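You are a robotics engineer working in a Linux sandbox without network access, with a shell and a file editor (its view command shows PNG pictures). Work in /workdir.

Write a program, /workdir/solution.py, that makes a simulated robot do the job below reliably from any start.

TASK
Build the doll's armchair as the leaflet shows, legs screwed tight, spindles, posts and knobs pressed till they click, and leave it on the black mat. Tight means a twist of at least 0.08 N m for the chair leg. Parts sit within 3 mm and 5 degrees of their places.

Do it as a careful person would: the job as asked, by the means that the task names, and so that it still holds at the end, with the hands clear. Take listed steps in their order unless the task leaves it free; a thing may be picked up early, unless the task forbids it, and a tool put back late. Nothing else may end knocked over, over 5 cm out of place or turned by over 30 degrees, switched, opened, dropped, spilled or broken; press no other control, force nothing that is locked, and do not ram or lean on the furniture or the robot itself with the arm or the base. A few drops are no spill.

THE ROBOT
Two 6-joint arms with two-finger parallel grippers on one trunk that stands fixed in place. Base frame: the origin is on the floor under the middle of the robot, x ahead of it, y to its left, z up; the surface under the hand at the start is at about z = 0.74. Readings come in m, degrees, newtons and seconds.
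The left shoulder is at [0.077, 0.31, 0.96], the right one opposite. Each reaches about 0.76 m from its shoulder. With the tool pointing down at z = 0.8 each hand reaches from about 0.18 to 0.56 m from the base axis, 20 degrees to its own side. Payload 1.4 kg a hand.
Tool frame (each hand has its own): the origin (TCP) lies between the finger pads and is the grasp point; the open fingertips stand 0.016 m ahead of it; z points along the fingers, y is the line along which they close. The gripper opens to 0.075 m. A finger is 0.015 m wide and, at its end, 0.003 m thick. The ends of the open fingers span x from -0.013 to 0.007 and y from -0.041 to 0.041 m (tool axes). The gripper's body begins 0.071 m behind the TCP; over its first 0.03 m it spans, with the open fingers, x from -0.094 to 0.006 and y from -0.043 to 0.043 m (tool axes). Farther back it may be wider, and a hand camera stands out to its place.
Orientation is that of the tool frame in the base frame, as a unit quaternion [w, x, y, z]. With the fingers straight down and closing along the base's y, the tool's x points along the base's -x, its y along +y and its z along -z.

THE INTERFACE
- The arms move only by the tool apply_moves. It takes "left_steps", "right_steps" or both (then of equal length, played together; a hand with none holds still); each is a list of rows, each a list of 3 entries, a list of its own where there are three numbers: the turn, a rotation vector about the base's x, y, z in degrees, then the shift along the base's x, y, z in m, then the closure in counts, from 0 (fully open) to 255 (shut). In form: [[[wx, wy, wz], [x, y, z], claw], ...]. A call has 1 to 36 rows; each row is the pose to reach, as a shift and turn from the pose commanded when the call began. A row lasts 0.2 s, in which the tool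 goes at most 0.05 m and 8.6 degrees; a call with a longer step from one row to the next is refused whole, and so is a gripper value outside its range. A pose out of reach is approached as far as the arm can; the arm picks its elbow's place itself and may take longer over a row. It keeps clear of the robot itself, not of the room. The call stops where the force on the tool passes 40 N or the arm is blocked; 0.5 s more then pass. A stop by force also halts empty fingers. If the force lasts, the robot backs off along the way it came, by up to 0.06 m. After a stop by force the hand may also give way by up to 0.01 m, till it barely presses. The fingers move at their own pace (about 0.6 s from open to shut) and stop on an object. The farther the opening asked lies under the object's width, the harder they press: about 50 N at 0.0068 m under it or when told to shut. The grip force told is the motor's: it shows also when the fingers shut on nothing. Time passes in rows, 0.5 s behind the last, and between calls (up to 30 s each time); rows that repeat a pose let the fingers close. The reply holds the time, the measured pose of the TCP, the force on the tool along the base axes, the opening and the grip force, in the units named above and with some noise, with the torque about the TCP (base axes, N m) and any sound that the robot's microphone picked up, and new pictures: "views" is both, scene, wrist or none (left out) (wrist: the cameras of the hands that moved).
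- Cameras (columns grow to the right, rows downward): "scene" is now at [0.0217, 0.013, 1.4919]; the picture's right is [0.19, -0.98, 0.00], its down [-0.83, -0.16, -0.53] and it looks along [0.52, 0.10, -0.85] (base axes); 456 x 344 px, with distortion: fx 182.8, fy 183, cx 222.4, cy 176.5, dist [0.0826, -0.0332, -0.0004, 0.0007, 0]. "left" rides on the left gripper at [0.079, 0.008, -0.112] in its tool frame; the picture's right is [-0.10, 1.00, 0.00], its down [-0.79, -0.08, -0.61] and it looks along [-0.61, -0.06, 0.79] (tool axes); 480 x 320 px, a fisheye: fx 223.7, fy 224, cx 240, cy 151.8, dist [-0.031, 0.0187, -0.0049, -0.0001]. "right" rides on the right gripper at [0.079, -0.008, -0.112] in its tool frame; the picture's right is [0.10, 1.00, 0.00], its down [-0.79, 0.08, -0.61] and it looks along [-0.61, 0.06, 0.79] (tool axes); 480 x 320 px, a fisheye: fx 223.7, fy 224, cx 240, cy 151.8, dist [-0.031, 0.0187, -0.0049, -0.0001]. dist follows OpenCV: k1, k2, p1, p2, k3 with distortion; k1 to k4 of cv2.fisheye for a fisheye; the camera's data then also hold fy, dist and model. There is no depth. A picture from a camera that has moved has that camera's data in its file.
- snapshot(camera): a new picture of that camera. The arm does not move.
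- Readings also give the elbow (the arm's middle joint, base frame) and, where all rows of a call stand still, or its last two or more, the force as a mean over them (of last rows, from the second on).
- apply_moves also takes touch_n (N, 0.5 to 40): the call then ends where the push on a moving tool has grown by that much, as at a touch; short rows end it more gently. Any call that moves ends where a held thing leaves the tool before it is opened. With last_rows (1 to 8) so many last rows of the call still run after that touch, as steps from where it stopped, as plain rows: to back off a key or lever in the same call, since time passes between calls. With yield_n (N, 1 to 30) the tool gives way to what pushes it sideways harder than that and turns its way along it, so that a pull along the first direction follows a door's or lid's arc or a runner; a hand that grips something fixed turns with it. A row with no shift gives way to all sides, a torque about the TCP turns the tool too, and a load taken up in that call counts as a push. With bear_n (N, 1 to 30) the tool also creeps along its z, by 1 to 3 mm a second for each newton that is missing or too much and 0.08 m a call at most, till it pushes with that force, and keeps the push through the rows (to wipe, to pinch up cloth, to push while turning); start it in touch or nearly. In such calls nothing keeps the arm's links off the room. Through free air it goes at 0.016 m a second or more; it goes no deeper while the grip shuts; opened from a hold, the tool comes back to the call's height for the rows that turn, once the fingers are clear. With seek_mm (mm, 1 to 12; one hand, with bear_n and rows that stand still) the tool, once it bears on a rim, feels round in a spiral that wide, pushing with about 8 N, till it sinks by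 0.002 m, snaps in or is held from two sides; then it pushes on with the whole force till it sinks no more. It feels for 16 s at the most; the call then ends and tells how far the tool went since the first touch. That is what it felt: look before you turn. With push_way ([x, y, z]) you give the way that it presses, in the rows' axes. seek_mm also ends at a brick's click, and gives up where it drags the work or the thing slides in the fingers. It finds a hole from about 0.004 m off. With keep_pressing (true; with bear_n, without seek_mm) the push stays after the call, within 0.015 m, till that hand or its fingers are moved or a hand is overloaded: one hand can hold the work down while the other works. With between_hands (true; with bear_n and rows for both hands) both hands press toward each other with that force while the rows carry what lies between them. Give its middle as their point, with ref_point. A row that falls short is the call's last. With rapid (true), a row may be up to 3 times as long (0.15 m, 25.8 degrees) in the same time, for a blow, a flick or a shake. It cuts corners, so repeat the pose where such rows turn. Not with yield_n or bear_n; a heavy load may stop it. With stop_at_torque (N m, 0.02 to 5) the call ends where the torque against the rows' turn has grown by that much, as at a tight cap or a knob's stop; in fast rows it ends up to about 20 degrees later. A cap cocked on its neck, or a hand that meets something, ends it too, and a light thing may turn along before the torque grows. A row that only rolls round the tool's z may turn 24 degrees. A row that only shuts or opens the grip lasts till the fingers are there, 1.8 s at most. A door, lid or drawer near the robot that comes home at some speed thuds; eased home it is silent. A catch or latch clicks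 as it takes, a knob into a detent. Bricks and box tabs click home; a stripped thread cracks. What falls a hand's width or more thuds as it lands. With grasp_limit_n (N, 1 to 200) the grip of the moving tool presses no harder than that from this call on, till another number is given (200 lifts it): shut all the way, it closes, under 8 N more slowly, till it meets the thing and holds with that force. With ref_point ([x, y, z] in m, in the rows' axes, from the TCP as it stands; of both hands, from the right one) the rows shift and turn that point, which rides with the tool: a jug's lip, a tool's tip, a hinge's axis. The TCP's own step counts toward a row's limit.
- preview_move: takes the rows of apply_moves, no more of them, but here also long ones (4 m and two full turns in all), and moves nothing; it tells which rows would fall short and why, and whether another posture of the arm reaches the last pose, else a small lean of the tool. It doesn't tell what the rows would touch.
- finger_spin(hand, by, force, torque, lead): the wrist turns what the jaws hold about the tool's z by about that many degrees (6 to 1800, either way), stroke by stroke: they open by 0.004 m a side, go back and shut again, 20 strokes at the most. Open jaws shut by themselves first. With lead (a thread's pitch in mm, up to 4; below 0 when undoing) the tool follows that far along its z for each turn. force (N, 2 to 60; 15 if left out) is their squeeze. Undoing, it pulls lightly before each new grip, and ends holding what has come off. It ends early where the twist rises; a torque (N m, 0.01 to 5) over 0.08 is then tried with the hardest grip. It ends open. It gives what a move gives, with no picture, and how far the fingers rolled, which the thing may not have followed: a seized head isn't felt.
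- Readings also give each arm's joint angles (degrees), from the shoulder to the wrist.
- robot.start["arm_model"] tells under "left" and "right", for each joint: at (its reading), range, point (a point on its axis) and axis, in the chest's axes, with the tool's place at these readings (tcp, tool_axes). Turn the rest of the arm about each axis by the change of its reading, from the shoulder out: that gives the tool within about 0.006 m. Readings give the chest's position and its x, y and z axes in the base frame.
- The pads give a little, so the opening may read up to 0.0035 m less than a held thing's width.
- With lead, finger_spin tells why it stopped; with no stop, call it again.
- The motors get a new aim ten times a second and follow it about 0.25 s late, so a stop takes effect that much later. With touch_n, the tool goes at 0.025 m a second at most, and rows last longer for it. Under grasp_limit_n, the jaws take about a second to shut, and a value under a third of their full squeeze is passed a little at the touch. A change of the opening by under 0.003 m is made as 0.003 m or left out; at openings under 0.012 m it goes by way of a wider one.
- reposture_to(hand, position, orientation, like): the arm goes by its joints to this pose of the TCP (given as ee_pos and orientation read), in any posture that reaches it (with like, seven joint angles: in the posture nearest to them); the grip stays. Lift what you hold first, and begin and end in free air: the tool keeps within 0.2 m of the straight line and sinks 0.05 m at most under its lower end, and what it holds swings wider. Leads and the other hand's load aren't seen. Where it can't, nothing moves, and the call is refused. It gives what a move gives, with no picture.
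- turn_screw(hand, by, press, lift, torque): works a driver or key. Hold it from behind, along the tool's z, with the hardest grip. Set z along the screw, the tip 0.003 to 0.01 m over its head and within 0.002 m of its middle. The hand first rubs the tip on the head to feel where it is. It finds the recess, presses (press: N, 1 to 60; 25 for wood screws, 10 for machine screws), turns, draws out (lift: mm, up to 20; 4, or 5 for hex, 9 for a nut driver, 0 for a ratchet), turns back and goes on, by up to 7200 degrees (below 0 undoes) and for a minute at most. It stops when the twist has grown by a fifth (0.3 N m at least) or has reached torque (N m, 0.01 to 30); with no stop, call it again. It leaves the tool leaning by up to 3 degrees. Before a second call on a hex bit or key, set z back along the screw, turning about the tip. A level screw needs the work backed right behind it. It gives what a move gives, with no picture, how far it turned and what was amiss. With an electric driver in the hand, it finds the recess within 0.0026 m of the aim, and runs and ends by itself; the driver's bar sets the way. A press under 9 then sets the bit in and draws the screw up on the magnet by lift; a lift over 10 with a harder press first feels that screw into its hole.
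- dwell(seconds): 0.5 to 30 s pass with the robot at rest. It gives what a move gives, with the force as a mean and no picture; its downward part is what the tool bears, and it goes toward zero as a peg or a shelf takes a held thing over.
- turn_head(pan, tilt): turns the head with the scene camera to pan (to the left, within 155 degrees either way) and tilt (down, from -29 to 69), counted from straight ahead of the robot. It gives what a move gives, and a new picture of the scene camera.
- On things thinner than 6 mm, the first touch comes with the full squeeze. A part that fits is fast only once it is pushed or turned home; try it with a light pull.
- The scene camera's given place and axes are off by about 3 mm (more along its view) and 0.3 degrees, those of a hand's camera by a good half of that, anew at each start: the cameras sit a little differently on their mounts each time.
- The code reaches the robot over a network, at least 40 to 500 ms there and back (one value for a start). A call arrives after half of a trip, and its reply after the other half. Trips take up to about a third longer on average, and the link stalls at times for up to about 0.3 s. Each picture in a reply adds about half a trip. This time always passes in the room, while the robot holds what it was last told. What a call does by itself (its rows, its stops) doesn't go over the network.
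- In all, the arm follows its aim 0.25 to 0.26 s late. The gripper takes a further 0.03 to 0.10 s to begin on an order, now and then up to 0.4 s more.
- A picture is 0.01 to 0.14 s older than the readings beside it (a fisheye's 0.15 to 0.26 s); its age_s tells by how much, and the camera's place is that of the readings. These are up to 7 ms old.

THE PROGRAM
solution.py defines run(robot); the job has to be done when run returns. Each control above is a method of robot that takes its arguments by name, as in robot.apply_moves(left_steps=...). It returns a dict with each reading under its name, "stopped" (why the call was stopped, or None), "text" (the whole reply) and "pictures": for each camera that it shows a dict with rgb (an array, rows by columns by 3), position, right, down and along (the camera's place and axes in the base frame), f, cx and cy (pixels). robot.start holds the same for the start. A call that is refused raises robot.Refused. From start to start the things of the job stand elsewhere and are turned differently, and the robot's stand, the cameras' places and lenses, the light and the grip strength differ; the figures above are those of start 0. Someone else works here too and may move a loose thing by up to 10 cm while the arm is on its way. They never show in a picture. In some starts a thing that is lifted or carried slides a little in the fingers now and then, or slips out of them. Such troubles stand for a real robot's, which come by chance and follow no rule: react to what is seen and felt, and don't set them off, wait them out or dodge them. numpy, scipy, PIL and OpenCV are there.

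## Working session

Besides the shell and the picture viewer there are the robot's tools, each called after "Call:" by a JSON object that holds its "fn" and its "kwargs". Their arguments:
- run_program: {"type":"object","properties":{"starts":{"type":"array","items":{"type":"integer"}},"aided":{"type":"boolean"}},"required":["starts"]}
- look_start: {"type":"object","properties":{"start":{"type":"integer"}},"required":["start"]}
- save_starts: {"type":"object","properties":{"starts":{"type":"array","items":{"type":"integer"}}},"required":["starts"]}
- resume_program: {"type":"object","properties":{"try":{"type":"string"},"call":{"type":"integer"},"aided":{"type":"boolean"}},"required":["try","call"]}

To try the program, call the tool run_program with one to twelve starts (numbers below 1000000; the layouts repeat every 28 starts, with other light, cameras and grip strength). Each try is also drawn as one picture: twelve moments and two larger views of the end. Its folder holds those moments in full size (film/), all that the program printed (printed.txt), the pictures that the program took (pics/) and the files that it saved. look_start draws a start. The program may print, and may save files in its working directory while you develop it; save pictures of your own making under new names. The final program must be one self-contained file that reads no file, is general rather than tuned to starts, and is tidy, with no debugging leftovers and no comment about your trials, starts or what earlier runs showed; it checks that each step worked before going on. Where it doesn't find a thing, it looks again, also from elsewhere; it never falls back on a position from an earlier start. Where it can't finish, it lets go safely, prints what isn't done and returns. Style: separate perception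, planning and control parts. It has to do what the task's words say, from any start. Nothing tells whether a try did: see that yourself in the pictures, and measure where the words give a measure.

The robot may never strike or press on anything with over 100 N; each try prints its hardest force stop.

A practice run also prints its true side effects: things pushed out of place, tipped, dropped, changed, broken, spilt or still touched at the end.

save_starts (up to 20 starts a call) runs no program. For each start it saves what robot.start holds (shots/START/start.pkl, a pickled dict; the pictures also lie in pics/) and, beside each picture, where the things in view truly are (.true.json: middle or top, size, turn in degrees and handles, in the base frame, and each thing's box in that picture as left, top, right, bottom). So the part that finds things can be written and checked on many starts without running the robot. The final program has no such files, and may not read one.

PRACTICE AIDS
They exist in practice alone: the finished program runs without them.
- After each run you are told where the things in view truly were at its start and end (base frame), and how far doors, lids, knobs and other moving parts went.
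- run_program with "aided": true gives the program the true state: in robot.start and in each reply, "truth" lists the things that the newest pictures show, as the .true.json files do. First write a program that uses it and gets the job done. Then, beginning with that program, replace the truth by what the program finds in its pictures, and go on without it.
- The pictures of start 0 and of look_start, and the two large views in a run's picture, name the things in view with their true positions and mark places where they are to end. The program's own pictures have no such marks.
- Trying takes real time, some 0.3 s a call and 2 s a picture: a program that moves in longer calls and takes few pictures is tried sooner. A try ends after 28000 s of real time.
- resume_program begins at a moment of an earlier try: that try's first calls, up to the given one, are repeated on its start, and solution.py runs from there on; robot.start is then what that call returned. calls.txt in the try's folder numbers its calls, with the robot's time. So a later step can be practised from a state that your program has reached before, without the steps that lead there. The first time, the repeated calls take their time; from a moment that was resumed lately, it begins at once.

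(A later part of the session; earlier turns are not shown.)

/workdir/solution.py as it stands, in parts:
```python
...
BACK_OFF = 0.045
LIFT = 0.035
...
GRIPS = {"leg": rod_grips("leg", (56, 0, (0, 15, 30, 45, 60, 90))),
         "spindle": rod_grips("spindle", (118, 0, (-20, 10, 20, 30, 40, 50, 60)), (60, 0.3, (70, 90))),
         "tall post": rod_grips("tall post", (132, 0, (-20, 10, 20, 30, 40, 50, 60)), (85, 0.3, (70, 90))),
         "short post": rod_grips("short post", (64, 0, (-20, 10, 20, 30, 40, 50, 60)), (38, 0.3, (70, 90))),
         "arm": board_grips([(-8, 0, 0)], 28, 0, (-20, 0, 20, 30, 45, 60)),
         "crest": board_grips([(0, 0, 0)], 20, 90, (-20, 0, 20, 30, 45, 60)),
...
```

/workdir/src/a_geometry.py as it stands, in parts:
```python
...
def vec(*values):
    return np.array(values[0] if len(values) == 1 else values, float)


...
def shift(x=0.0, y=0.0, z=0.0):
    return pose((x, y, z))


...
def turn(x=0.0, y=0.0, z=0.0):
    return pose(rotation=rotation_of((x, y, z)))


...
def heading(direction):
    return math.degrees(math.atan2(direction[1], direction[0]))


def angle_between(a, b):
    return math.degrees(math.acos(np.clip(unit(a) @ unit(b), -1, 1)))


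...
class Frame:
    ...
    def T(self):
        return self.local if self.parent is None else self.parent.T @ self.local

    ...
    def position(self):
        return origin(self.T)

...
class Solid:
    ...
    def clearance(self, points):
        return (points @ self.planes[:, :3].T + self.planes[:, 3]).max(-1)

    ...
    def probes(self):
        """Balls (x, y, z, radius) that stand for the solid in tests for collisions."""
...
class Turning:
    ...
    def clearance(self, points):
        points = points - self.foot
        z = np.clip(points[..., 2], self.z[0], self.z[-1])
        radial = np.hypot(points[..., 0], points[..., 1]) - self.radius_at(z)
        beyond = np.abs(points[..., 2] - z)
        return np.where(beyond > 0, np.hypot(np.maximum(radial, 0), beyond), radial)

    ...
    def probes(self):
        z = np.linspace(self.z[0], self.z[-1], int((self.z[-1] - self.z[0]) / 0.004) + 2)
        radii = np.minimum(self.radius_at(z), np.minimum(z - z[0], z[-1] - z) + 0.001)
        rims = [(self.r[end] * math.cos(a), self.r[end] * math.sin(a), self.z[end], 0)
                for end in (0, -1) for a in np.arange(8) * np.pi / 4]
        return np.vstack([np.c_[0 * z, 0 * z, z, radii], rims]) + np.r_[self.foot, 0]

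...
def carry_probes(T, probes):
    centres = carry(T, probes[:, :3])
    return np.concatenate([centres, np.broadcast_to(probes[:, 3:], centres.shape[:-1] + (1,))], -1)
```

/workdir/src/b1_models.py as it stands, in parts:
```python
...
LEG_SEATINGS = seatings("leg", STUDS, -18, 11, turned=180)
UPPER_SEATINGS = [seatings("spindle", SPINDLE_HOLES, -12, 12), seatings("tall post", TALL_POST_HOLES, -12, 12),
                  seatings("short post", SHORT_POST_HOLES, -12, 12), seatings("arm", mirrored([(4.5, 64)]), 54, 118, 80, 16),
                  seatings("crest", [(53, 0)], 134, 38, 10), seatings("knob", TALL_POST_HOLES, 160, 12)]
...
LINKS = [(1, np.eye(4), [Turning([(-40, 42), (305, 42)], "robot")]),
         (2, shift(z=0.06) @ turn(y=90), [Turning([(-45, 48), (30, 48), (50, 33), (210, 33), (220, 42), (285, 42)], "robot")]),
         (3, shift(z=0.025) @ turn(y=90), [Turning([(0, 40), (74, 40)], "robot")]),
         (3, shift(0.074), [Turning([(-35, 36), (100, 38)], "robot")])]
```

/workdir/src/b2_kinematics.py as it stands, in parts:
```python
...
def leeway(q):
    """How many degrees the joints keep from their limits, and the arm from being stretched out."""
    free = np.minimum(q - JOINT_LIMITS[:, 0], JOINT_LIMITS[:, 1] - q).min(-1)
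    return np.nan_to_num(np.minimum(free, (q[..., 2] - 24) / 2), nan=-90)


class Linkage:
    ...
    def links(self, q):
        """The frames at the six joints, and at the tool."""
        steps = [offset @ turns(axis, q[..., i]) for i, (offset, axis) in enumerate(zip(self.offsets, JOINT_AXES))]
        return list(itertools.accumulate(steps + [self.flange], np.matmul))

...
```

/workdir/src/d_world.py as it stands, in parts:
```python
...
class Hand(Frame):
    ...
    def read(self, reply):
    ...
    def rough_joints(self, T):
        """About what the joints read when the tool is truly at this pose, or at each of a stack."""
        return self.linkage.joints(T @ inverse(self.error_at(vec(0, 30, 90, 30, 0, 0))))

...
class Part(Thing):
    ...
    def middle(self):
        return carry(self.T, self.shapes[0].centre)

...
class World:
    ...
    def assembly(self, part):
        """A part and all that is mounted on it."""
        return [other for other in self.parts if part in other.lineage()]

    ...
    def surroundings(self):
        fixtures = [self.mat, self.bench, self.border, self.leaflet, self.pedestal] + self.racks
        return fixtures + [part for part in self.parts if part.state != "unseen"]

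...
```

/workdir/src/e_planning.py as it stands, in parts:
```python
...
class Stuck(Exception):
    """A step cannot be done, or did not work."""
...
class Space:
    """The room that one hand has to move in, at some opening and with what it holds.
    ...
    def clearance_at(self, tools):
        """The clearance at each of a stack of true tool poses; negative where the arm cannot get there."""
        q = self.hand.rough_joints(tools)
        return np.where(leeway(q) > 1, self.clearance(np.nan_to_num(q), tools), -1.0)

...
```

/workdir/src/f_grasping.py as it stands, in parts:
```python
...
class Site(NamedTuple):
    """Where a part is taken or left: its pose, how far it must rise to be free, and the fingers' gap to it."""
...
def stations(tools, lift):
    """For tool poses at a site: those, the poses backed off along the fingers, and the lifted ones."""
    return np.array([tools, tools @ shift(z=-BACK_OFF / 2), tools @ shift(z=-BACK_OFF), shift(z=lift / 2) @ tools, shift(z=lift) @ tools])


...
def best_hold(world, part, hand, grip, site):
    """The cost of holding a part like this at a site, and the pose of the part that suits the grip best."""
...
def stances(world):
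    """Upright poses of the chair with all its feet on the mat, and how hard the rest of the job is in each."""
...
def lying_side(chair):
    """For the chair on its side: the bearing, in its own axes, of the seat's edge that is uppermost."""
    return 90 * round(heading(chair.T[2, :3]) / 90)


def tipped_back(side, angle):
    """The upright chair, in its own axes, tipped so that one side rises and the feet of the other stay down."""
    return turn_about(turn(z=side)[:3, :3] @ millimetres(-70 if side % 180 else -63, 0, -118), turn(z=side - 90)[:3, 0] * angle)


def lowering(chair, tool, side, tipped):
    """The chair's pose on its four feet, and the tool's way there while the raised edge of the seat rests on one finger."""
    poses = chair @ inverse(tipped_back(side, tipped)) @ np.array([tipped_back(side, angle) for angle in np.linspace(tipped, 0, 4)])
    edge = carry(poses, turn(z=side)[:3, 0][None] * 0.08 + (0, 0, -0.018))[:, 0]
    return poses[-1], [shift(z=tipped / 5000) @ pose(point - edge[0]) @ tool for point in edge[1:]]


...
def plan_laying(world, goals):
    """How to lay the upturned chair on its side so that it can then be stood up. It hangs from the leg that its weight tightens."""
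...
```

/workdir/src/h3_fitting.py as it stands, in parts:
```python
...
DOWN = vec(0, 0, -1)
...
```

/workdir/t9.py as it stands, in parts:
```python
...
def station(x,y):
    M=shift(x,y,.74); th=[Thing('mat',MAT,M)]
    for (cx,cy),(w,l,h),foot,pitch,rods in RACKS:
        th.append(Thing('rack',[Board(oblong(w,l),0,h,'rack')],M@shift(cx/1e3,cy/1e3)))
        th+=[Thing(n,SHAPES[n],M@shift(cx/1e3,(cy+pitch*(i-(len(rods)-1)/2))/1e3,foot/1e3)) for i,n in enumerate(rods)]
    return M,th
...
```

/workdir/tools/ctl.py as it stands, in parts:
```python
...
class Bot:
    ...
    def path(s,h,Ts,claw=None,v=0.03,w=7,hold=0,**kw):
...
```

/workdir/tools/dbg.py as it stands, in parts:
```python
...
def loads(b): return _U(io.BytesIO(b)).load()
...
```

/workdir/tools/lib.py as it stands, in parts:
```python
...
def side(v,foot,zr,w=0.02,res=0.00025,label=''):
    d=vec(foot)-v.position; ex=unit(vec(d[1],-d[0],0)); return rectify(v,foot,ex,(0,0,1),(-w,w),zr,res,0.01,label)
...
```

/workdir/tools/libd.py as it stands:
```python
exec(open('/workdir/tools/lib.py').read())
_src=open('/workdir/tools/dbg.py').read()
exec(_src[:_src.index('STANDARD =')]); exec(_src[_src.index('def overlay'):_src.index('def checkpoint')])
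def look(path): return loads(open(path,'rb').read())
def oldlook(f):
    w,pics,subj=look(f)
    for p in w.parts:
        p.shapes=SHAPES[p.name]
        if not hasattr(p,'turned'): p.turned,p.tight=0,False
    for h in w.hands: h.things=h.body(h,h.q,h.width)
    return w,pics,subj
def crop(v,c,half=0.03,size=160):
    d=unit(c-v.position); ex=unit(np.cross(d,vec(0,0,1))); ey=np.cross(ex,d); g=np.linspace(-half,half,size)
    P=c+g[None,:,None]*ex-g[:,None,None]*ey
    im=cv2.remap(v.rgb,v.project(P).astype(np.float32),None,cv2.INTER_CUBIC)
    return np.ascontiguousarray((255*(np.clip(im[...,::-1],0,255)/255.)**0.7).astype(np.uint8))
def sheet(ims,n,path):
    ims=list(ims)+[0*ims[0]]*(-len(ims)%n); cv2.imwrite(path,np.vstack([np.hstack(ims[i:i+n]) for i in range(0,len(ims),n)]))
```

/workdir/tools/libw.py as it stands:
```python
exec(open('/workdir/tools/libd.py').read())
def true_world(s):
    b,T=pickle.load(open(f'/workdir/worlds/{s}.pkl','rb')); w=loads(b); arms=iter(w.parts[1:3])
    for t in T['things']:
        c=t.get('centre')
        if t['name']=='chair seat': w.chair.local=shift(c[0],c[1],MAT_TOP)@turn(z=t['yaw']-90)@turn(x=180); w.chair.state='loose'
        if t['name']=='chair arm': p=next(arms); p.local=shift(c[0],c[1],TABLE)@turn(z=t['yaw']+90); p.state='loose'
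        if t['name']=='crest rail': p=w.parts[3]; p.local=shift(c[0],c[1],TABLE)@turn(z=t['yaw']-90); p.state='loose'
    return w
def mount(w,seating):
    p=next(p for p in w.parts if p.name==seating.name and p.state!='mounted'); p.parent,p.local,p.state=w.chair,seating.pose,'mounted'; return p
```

View /tmp/a.png

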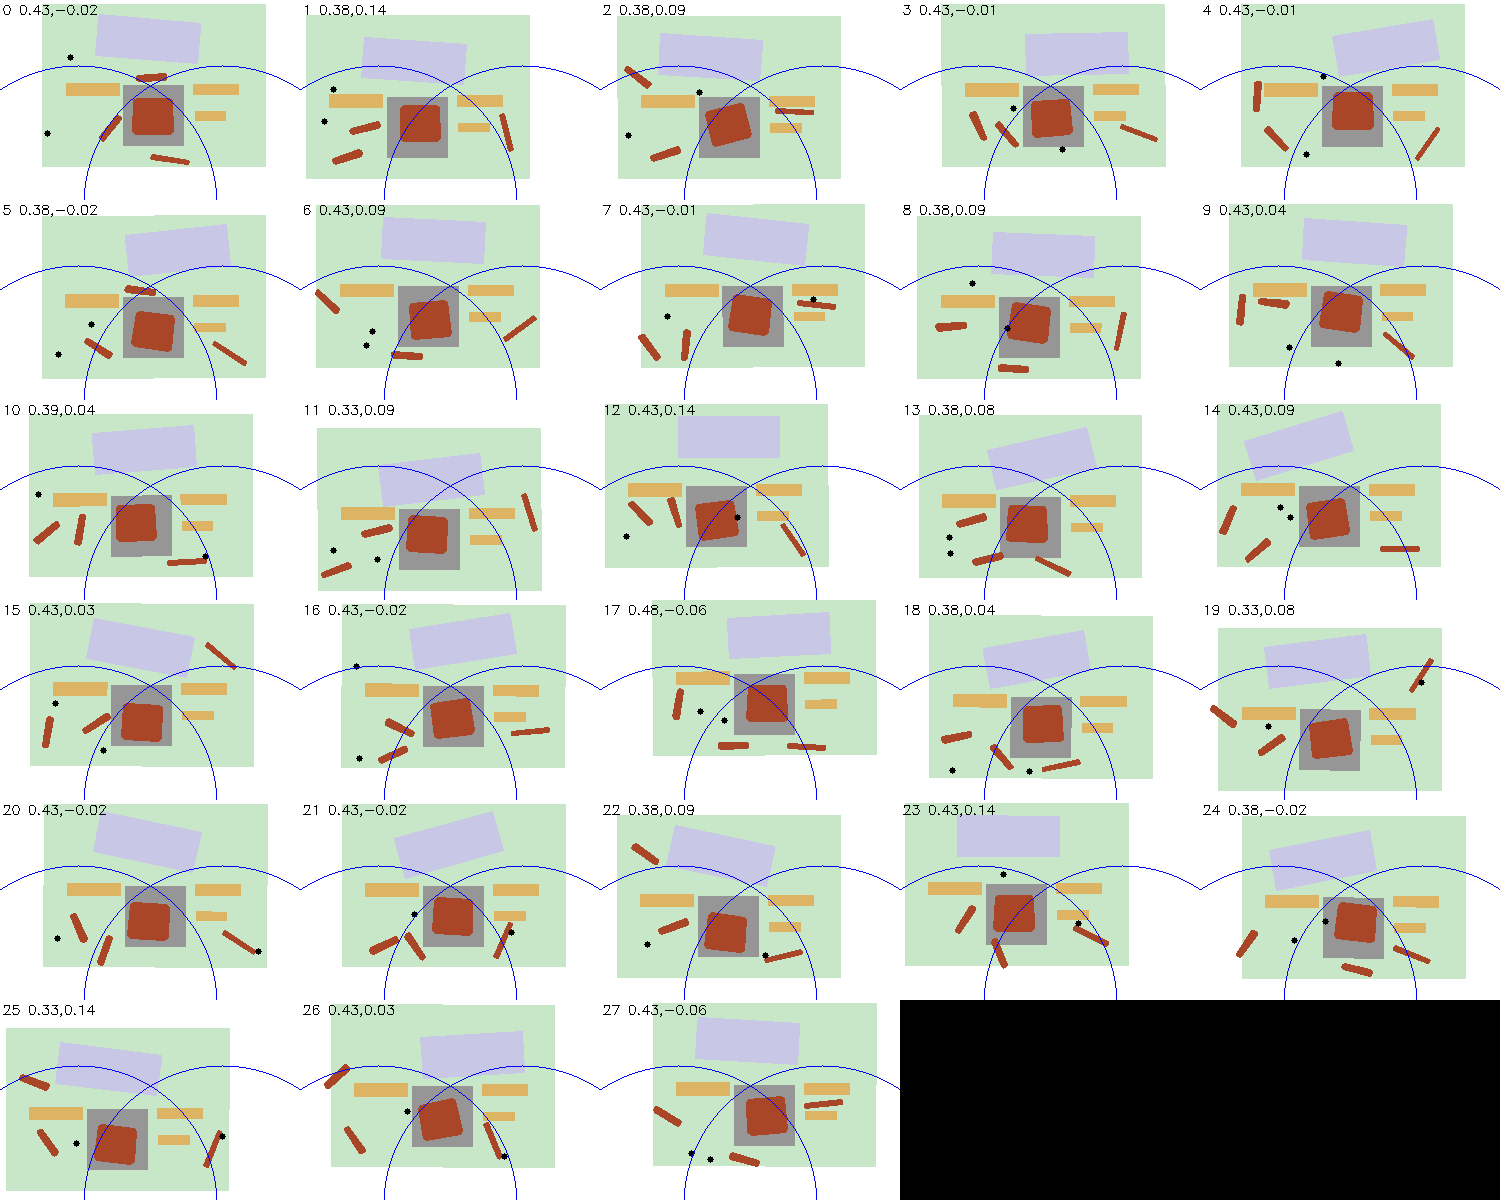

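```bash
cd /workdir; export OMP_NUM_THREADS=1; cat > tools/t33.py <<'E'
exec(open('/workdir/tools/libw.py').read())
import collections
def why(w,hand,tools,width,load):
    sp=Space(w,hand,width,load,others=[],bare=True); q=hand.rough_joints(tools)
    if leeway(q).min()<1: return 'reach'
    fr=hand.linkage.links(q); st=[carry_probes(tools,g) for g in sp.groups]+[carry_probes(fr[j]@p,s[0].probes[:-16:6]) for j,p,s in LINKS[1:]]
    best=min((clearance(s,[o]).min(),n,o.name,int(clearance(s,[o]).argmin())) for s,n in zip(st,['finger','housing','camera','fore','wrist','hand']) for o in sp.obstacles+sp.floor)
    return f'{best[1]}-{best[2]}'
for n in map(int,sys.argv[1:]):
    w=loads(open(f'/tmp/mock{n}.pkl','rb').read()); goals=stances(w)
    print(n,'mat',w.station.position.round(2),'chair',w.chair.position.round(3),round(heading(w.chair.T[:3,0])),'goals',len(goals[0]),goals[1].min().round(2))
    C=collections.Counter(); orig=plan_standing; seen=[]
    def ps(world,goals):
        t=time.process_time(); c=world.chair; cnt=collections.Counter(); _t=turnovers
        def tv(world,batches):
            for o in _t(world,batches):
                tool=lowering(o.path[-1],o.path[-1]@o.grip.pose,lying_side(c),o.tipped)[1][-1]
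                cnt[o.hand.side[0],o.tipped,why(world,o.hand,np.array([tool,tool@shift(z=-BACK_OFF)]),FORK_OPENING,world.assembly(c))]+=1
                yield o
        globals()['turnovers']=tv; r=orig(world,goals); globals()['turnovers']=_t
        print('  lying',c.position.round(3),'top faces',round(heading(c.T[:3,2])),'side',lying_side(c),dict(cnt),bool(r),'%.1fs'%(time.process_time()-t)); seen.append(1)
        if len(seen)>5: raise Stuck('enough')
        return r
    plan_standing=ps
    try: plan_laying(w,goals)
    except Stuck as e: print(e)
    plan_standing=orig
E
python3 tools/t33.py 5 10 22 19 2>&1 | cut -c1-220
```

```text
5 mat [ 0.38 -0.02  0.74] chair [ 0.364 -0.007  0.742] -57 goals 150 2.04
  lying [ 0.398 -0.005  0.827] top faces 33 side -90 {('r', 20, 'housing-pedestal'): 40, ('r', 20, 'hand-tall post'): 5, ('r', 20, 'camera-pedestal'): 9, ('r', 20, 'reach'): 42, ('r', 20, 'housing-spindle'): 5, ('r', 20,
  lying [ 0.398 -0.04   0.827] top faces 33 side -90 {('r', 20, 'housing-pedestal'): 40, ('r', 20, 'hand-tall post'): 6, ('r', 20, 'camera-pedestal'): 8, ('r', 20, 'reach'): 40, ('r', 20, 'housing-spindle'): 5, ('r', 20,
  lying [0.398 0.03  0.827] top faces 33 side -90 {('r', 20, 'housing-pedestal'): 26, ('r', 20, 'hand-tall post'): 5, ('r', 20, 'camera-pedestal'): 9, ('r', 20, 'reach'): 38, ('r', 20, 'housing-spindle'): 6, ('r', 20, 'h
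  lying [ 0.433 -0.005  0.827] top faces 33 side -90 {('r', 20, 'housing-pedestal'): 39, ('r', 20, 'hand-tall post'): 6, ('r', 20, 'camera-pedestal'): 9, ('r', 20, 'reach'): 43, ('r', 20, 'housing-spindle'): 5, ('r', 20,
  lying [ 0.433 -0.04   0.827] top faces 33 side -90 {('r', 20, 'housing-pedestal'): 40, ('r', 20, 'hand-tall post'): 6, ('r', 20, 'camera-pedestal'): 8, ('r', 20, 'reach'): 40, ('r', 20, 'housing-spindle'): 6, ('r', 20,
  lying [ 0.363 -0.005  0.827] top faces 33 side -90 {('r', 20, 'housing-pedestal'): 40, ('r', 20, 'hand-tall post'): 5, ('r', 20, 'camera-pedestal'): 9, ('r', 20, 'reach'): 42, ('r', 20, 'housing-spindle'): 5, ('r', 20,
enough
10 mat [0.39 0.04 0.74] chair [0.395 0.068 0.742] -44 goals 150 2.22
  lying [0.401 0.051 0.827] top faces 46 side -90 {('r', 20, 'housing-pedestal'): 46, ('r', 20, 'camera-pedestal'): 24, ('r', 20, 'camera-spindle'): 9, ('r', 20, 'fore-pedestal'): 3, ('r', 20, 'reach'): 27, ('r', 20, 'ho
  lying [0.366 0.051 0.827] top faces 46 side -90 {('l', 20, 'hand-pedestal'): 11, ('r', 20, 'housing-pedestal'): 44, ('r', 20, 'camera-pedestal'): 23, ('l', 20, 'housing-pedestal'): 18, ('r', 20, 'camera-spindle'): 9, (
  lying [0.401 0.016 0.827] top faces 46 side -90 {('r', 20, 'housing-pedestal'): 46, ('r', 20, 'camera-pedestal'): 22, ('r', 20, 'camera-spindle'): 9, ('r', 20, 'fore-pedestal'): 3, ('r', 20, 'reach'): 27, ('r', 20, 'ho
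  lying [0.405 0.047 0.827] top faces 31 side -90 {('r', 20, 'camera-pedestal'): 19, ('l', 20, 'hand-pedestal'): 11, ('l', 20, 'reach'): 6, ('r', 20, 'housing-pedestal'): 37, ('r', 20, 'camera-spindle'): 4, ('l', 20, 'ho
  lying [0.405 0.012 0.827] top faces 31 side -90 {('r', 20, 'camera-pedestal'): 26, ('r', 20, 'housing-pedestal'): 37, ('r', 20, 'camera-spindle'): 4, ('r', 20, 'fore-pedestal'): 3, ('r', 20, 'reach'): 16, ('l', 20, 'ca
  lying [0.401 0.086 0.827] top faces 46 side -90 {('l', 20, 'hand-pedestal'): 11, ('l', 20, 'housing-pedestal'): 18, ('l', 20, 'reach'): 6, ('l', 20, 'camera-pedestal'): 14, ('r', 20, 'camera-pedestal'): 18, ('r', 20, '
enough
22 mat [0.38 0.09 0.74] chair [0.351 0.102 0.742] -55 goals 150 2.48
  lying [0.4   0.1   0.827] top faces 35 side -90 {('l', 20, 'hand-pedestal'): 12, ('l', 20, 'housing-pedestal'): 22, ('l', 20, 'camera-pedestal'): 15, ('r', 20, 'camera-pedestal'): 11, ('r', 20, 'housing-pedestal'): 18,
  lying [0.4   0.065 0.827] top faces 35 side -90 {('l', 20, 'hand-pedestal'): 12, ('l', 20, 'housing-pedestal'): 22, ('l', 20, 'camera-pedestal'): 15, ('r', 20, 'camera-pedestal'): 11, ('r', 20, 'camera-spindle'): 5, ('
  lying [0.397 0.104 0.827] top faces 50 side -90 {('l', 20, 'hand-pedestal'): 12, ('l', 20, 'housing-pedestal'): 22, ('l', 20, 'camera-pedestal'): 15} False 3.1s
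  lying [0.397 0.069 0.827] top faces 50 side -90 {('l', 20, 'hand-pedestal'): 12, ('r', 20, 'camera-spindle'): 17, ('l', 20, 'housing-pedestal'): 22, ('l', 20, 'camera-pedestal'): 15, ('r', 20, 'camera-pedestal'): 4, ('
  lying [0.435 0.1   0.827] top faces 35 side -90 {('l', 20, 'hand-pedestal'): 12, ('l', 20, 'housing-pedestal'): 22, ('l', 20, 'camera-pedestal'): 15} False 2.9s
  lying [0.435 0.065 0.827] top faces 35 side -90 {('l', 20, 'hand-pedestal'): 4, ('l', 20, 'camera-pedestal'): 12, ('l', 20, 'housing-pedestal'): 9, ('r', 20, 'camera-pedestal'): 11, ('r', 20, 'housing-pedestal'): 18, (
enough
19 mat [0.33 0.08 0.74] chair [0.329 0.086 0.742] -42 goals 150 2.07
  lying [0.342 0.098 0.827] top faces 48 side -90 {('l', 20, 'housing-pedestal'): 4, ('l', 20, 'hand-pedestal'): 4, ('r', 20, 'reach'): 10, ('r', 20, 'camera-pedestal'): 11, ('r', 20, 'camera-spindle'): 8, ('r', 20, 'hou
  lying [0.342 0.133 0.827] top faces 48 side -90 {('l', 20, 'housing-pedestal'): 4, ('l', 20, 'hand-pedestal'): 4, ('r', 20, 'reach'): 11, ('r', 20, 'camera-pedestal'): 13, ('r', 20, 'housing-spindle'): 1, ('r', 20, 'ha
  lying [0.377 0.133 0.827] top faces 48 side -90 {('l', 20, 'housing-pedestal'): 4, ('l', 20, 'hand-pedestal'): 4} False 1.5s
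  lying [0.381 0.094 0.827] top faces 33 side -90 {('l', 20, 'housing-pedestal'): 4, ('l', 20, 'hand-pedestal'): 4, ('r', 20, 'reach'): 11, ('r', 20, 'camera-pedestal'): 13, ('r', 20, 'housing-spindle'): 1, ('r', 20, 'ha
  lying [0.381 0.059 0.827] top faces 33 side -90 {('l', 20, 'housing-pedestal'): 4, ('l', 20, 'hand-pedestal'): 4, ('r', 20, 'reach'): 10, ('r', 20, 'camera-pedestal'): 13, ('r', 20, 'camera-spindle'): 7, ('r', 20, 'hou
  lying [0.381 0.129 0.827] top faces 33 side -90 {('l', 20, 'housing-pedestal'): 4, ('l', 20, 'hand-pedestal'): 4, ('r', 20, 'reach'): 9, ('r', 20, 'camera-spindle'): 1, ('r', 20, 'camera-pedestal'): 4, ('r', 20, 'finge
enough
```

```bash
cd /workdir; export OMP_NUM_THREADS=1; cat > tools/t34.py <<'E'
exec(open('/workdir/tools/libw.py').read())
# which bearings of the raised edge allow the end of standing up
for n in map(int,sys.argv[1:]):
    w=true_world(n)
    for x in LEG_SEATINGS: mount(w,x)
    print(n,'mat',w.station.position.round(2))
    for hand in w.hands:
      for tipped in (20,26):
        sp=Space(w,hand,FORK_OPENING,w.assembly(w.chair),others=[],bare=True); row=''
        for b in range(75,286,15):   # bearing of the raised edge seen from the chair's middle
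            side=90; yaw=b-side; off=125-18-86*max(abs(math.cos(math.radians(yaw+a))) for a in (48,-48,42,-42)); best=-1
            rim=turn(z=side)@shift(0.074,0,-0.009); T=[]
            for dx,dy in itertools.product((-1,0,1),repeat=2):
                up=shift(*w.station.position[:2]+vec(dx,dy)*off/1000,0.86)@turn(z=yaw); end=up@tipped_back(side,tipped)
                for slant,roll in itertools.product((-35,-20,0,20,35),(90,-90)):
                    tool=end@rim@turn(z=slant)@turn(y=-90)@turn(z=roll); low=lowering(end,tool,side,tipped)[1][-1]
                    T.append([tool,low,low@shift(z=-0.03)])
            T=np.array(T); r=sp.clearance_at(T.reshape(-1,4,4)).reshape(-1,3).min(1); r[leeway(hand.rough_joints(T)).min(1)<4]=-1
            row+='%4d'%((r>0.006).sum())
        print('  ',hand.side[0],tipped,row)
print('       ',''.join('%4d'%b for b in range(75,286,15)))
E
python3 tools/t34.py 5 10 22 1 19 25 27 17 2>&1 | cut -c1-220
```

```text
5 mat [ 0.38 -0.02  0.74]
   l 20   27  33  35  33  27   3   0   0   0   0   0   1   0   0   0
   l 26   27  34  44  40  40  17   9   1   0   0   0   2   0   0   0
   r 20    0   0   0   2   0   0   0   0   0   1   3   1   0   0   0
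   r 26    0   0   0   3   0   0   0   1   7   9   8   3   2   3   0
10 mat [0.39 0.04 0.74]
   l 20   24  30  30  30  24   9   0   1   0   0   0   3   0   0   0
   l 26   26  31  36  36  28  22  11  10   4   6   3   3   0   0   0
   r 20    0   0   0   0   0   0   0   0   1   5   3   1   0   1   0
   r 26    0   0   0   1   1   3   3   9  14  23  15  12   2   4   0
22 mat [0.38 0.09 0.74]
   l 20   20  25  26  27  18   3   0   2   0   0   0   3   0   0   0
   l 26   24  25  30  27  22  11   4   7   6   3   0   4   2   0   0
   r 20    0   0   0   0   0   0   0   0   2   1   3   1   0   0   0
   r 26    0   0   0   0   0   0   2   4  10  14  12  12   3   4   0
1 mat [0.38 0.14 0.74]
   l 20   18  22  24  23  18   3   0   0   0   0   1   4   1   0   0
   l 26   19  24  28  26  21   9   3   3   3   0   2   4   2   0   0
   r 20    0   0   0   0   0   0   0   0   0   1   3   1   1   0   0
   r 26    0   0   0   0   0   0   0   2   8  11  12   7   3   5   0
19 mat [0.33 0.08 0.74]
   l 20   21  21  18  15   3   0   0   0   0   0   0   0   0   0   0
   l 26   24  24  21  15   6   0   0   0   0   0   0   0   0   0   0
   r 20    0   0   0   0   0   0   0   0   0   0   0   0   0   0   0
   r 26    0   0   0   0   0   0   0   0   0   0   0   0   0   5   0
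25 mat [0.33 0.14 0.74]
   l 20   16  18  14  14   3   0   0   0   0   0   0   0   0   0   0
   l 26   20  21  19  15   6   0   0   0   0   0   0   0   0   0   0
   r 20    0   0   0   0   0   0   0   0   0   0   0   0   0   0   0
   r 26    0   0   0   0   0   0   0   0   0   0   0   0   0   6   0
27 mat [ 0.43 -0.06  0.74]
   l 20   26  42  55  59  57  38  18  16   3   3   3   0   0   0   0
   l 26   26  39  60  72  75  65  43  27  15  12   6   0   0   0   0
   r 20    0   0   0   9  12   9   7  14  10  21  14  10   2   1   0
   r 26    0   0   2  11  15  21  22  32  39  50  32  22   8   4   0
17 mat [ 0.48 -0.06  0.74]
   l 20   21  42  57  73  82  79  58  33  26  15   9   0   0   0   0
   l 26   21  34  55  76  90  83  68  46  26  18   9   0   0   0   0
   r 20    0   0   0   9  18  24  31  39  56  61  32  20   7   1   0
   r 26    0   0   3  12  18  27  42  57  77  82  56  35  13   3   0
          75  90 105 120 135 150 165 180 195 210 225 240 255 270 285
```

```bash
cd /workdir; export OMP_NUM_THREADS=1; grep -l acorn shots/*/pics/*.json shots/*/*.json 2>/dev/null | wc -l; cat > tools/t35.py <<'E'
exec(open('/workdir/tools/libw.py').read())
def pick(w,p):
    r=sorted((best_hold(w,p,h,g,Site(p.T,LIFT))[0]+g.cost/2,h.side[0],round(angle_between((p.T@g.pose)[:3,2],DOWN))) for h in w.hands for g in GRIPS[p.name])[0]
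    return '%5.1f%s%-3d'%r
for n in map(int,sys.argv[1:]):
    w=true_world(n); row=[[] for p in w.parts[1:4]]
    for stage in range(3):
        if stage==1:
            for x in LEG_SEATINGS: mount(w,x)
        if stage==2:
            w.chair.local=shift(*w.station.position[:2],0.86)@turn(z=-45)
            for x in sum(UPPER_SEATINGS[:3],[]): mount(w,x)
        for r,p in zip(row,w.parts[1:4]): r.append(pick(w,p))
    if any(float(x[:5])>1.2 for r in row for x in r[2:]): print('%2d'%n,' | '.join(f'{p.name[0]}({p.middle[0]:.2f},{p.middle[1]:5.2f},{heading(p.T[:3,:3]@p.lengthwise):4.0f})'+''.join(r) for r,p in zip(row,w.parts[1:4])))
E
python3 tools/t35.py $(seq 0 27) 2>&1 | cut -c1-220
```

```text
0
 0 a(0.59,-0.01,  94)  infl0    infl0    infl0   | a(0.38, 0.17, -40)  0.6l20   0.6l20   0.6l20  | c(0.25,-0.08, -99)  0.6r0    0.6r0    0.6r0  
 2 a(0.27, 0.35, 109)  0.8l0    0.8l0    0.8l0   | a(0.59, 0.47,  53)  infl0    0.8l30   0.8l30  | c(0.45,-0.19,  88)  infl0    infl0    infl0  
 4 a(0.33, 0.31,-136)  0.6l0    0.6l0    0.6l0   | a(0.51, 0.39, 176)  infl0    infl0    infl0   | c(0.31,-0.32, 145)  0.6r0    0.6r0    0.6r0  
 8 a(0.21, 0.15, -93)  1.5l20   1.5l20   1.5l20  | a(0.39, 0.41, -85)  0.7l0    0.7l0    0.7l0   | c(0.36,-0.29, -12)  0.6r0    0.6r0    0.6r0  
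 9 a(0.48, 0.32,  84)  infl0    infl0    infl0   | a(0.46, 0.45,  -5)  0.7l20   0.7l20   0.7l20  | c(0.30,-0.20,-130)  0.7r20   0.7r20   0.6r0  
13 a(0.25, 0.26, 104)  0.7l0    0.7l0    0.7l0   | a(0.41, 0.33, 106)  0.8l20   0.7l0    0.7l0   | c(0.22,-0.01,-115)  0.9r20   0.9r20   infl0  
15 a(0.40, 0.22, 123)  0.7l0    0.7l0    0.7l20  | a(0.36, 0.43, 169)  0.7l0    0.7l0    0.7l0   | c(0.68,-0.29,-130)  2.2r45   2.2r45   2.2r45 
22 a(0.38, 0.32, 110)  0.7l0    0.7l0    0.7l0   | a(0.69, 0.44,-124)  infl0    infl0    infl0   | c(0.26,-0.14, -76)  0.7l20   0.7l20   0.7l20 
23 a(0.41, 0.35, 147)  0.7l20   0.7l20   0.7l20  | a(0.27, 0.21,-158)  0.7l0    infl0    1.6l0   | c(0.35,-0.17,  64)  0.7r20   0.7r20   0.6r0  
24 a(0.31, 0.43, 144)  0.7l0    0.7l0    0.7l0   | a(0.20,-0.03,  75)  2.5r20   2.5r20   2.5r20  | c(0.27,-0.26,  68)  0.8r20   0.8r20   0.7r0  
26 a(0.59, 0.47, 133)  1.3l20   1.3l20   1.3l20  | a(0.33, 0.40,  35)  0.6l0    0.6l0    0.6l0   | c(0.33,-0.18,-157)  0.6r20   0.6r20   0.6r0  
```

```bash
cd /workdir; export OMP_NUM_THREADS=1; cat > tools/t36.py <<'E'
exec(open('/workdir/tools/libw.py').read())
def why(w,hand,tools,width,load):
    sp=Space(w,hand,width,load,others=[],bare=True); q=hand.rough_joints(tools)
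    if leeway(q).min()<2: return (-99,'reach',np.nan_to_num(q[leeway(q).argmin()]).round().astype(int).tolist())
    fr=hand.linkage.links(q); st=[carry_probes(tools,g) for g in sp.groups]+[carry_probes(fr[j]@p,s[0].probes[:-16:6]) for j,p,s in LINKS[1:]]
    b=min((round(1000*clearance(s,[o]).min()+(5 if n=='finger' and o in sp.floor else 0),1),n,o.name) for s,n in zip(st,['finger','housing','camera','fore','wrist','hand']) for o in sp.obstacles+sp.floor)
    return b
for n,k in ((0,1),(2,3),(4,2),(9,1),(22,2),(13,3),(23,2)):
    w=true_world(n); p=w.parts[k]
    for x in LEG_SEATINGS: mount(w,x)
    if n in (2,13):
        w.chair.local=shift(*w.station.position[:2],0.86)@turn(z=-45)
        for x in sum(UPPER_SEATINGS[:3],[]): mount(w,x)
    print(n,p.name,p.middle.round(3),[(o.name,round(1000*clearance(carry_probes(p.T[None],p.probes),[o],0.06)[0])) for o in w.surroundings() if o not in (p,w.mat,w.bench,w.border) and clearance(carry_probes(p.T[None],p.probes),[o],0.06)[0]<0.05])
    r=[(why(w,h,stations((p.T@g.pose)[None],LIFT)[:,0],g.width+0.018,[p]),h.side[0],round(angle_between((p.T@g.pose)[:3,2],DOWN)),round(heading((p.T@g.pose)[:3,2]))) for h in w.hands for g in GRIPS[p.name]]
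    r.sort(key=lambda x:-x[0][0]); print('    ',[x for x in r if x[0][0]>-99][:4] or r[:12:2])
E
python3 tools/t36.py 2>&1 | sed 's/np.float64//g' | cut -c1-420
```

```text
0 arm [ 0.588 -0.006  0.747] [('leaflet', 45)]
     [(((-18.7), 'camera', 'border'), 'l', 60, -86)]
2 crest [ 0.446 -0.186  0.753] [('rack', 36), ('rack', 9)]
     [(((-2.3), 'finger', 'rack'), 'r', 20, 88), (((-2.3), 'finger', 'rack'), 'r', 30, 88), (((-2.5), 'finger', 'rack'), 'r', 0, -92), (((-2.5), 'finger', 'rack'), 'r', 20, -92)]
4 arm [0.51  0.386 0.747] [('rack', 12)]
     [(((0.4), 'finger', 'rack'), 'l', 30, -4), (((0.3), 'finger', 'rack'), 'l', 45, -4), (((-0.0), 'finger', 'rack'), 'l', 20, -4), (((-1.5), 'finger', 'rack'), 'l', 0, -4)]
9 arm [0.483 0.317 0.747] [('rack', 10)]
     [(((-1.1), 'finger', 'rack'), 'l', 20, 84), (((-1.2), 'finger', 'rack'), 'l', 30, 84), (((-1.4), 'finger', 'rack'), 'l', 0, -96), (((-1.6), 'finger', 'rack'), 'l', 20, -96)]
22 arm [0.686 0.436 0.747] [('leaflet', 36)]
     [(((-18.7), 'camera', 'border'), 'l', 60, 56)]
13 crest [ 0.22  -0.013  0.753] [('pedestal', 22), ('leg', 33)]
     [(((-9.1), 'housing', 'seat'), 'r', 0, 65), (((-11.2), 'camera', 'seat'), 'l', 20, -115), (((-11.9), 'camera', 'seat'), 'l', 30, -115), (((-14.9), 'hand', 'seat'), 'r', 20, -115)]
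23 arm [0.274 0.21  0.747] [('seat', 30), ('leg', 40)]
     [(((-9.2), 'housing', 'leg'), 'l', 0, 22), (((-12.3), 'housing', 'leg'), 'l', 20, -158), (((-21.5), 'housing', 'pedestal'), 'l', 20, 22), (((-22.3), 'camera', 'pedestal'), 'l', 20, 22)]
```

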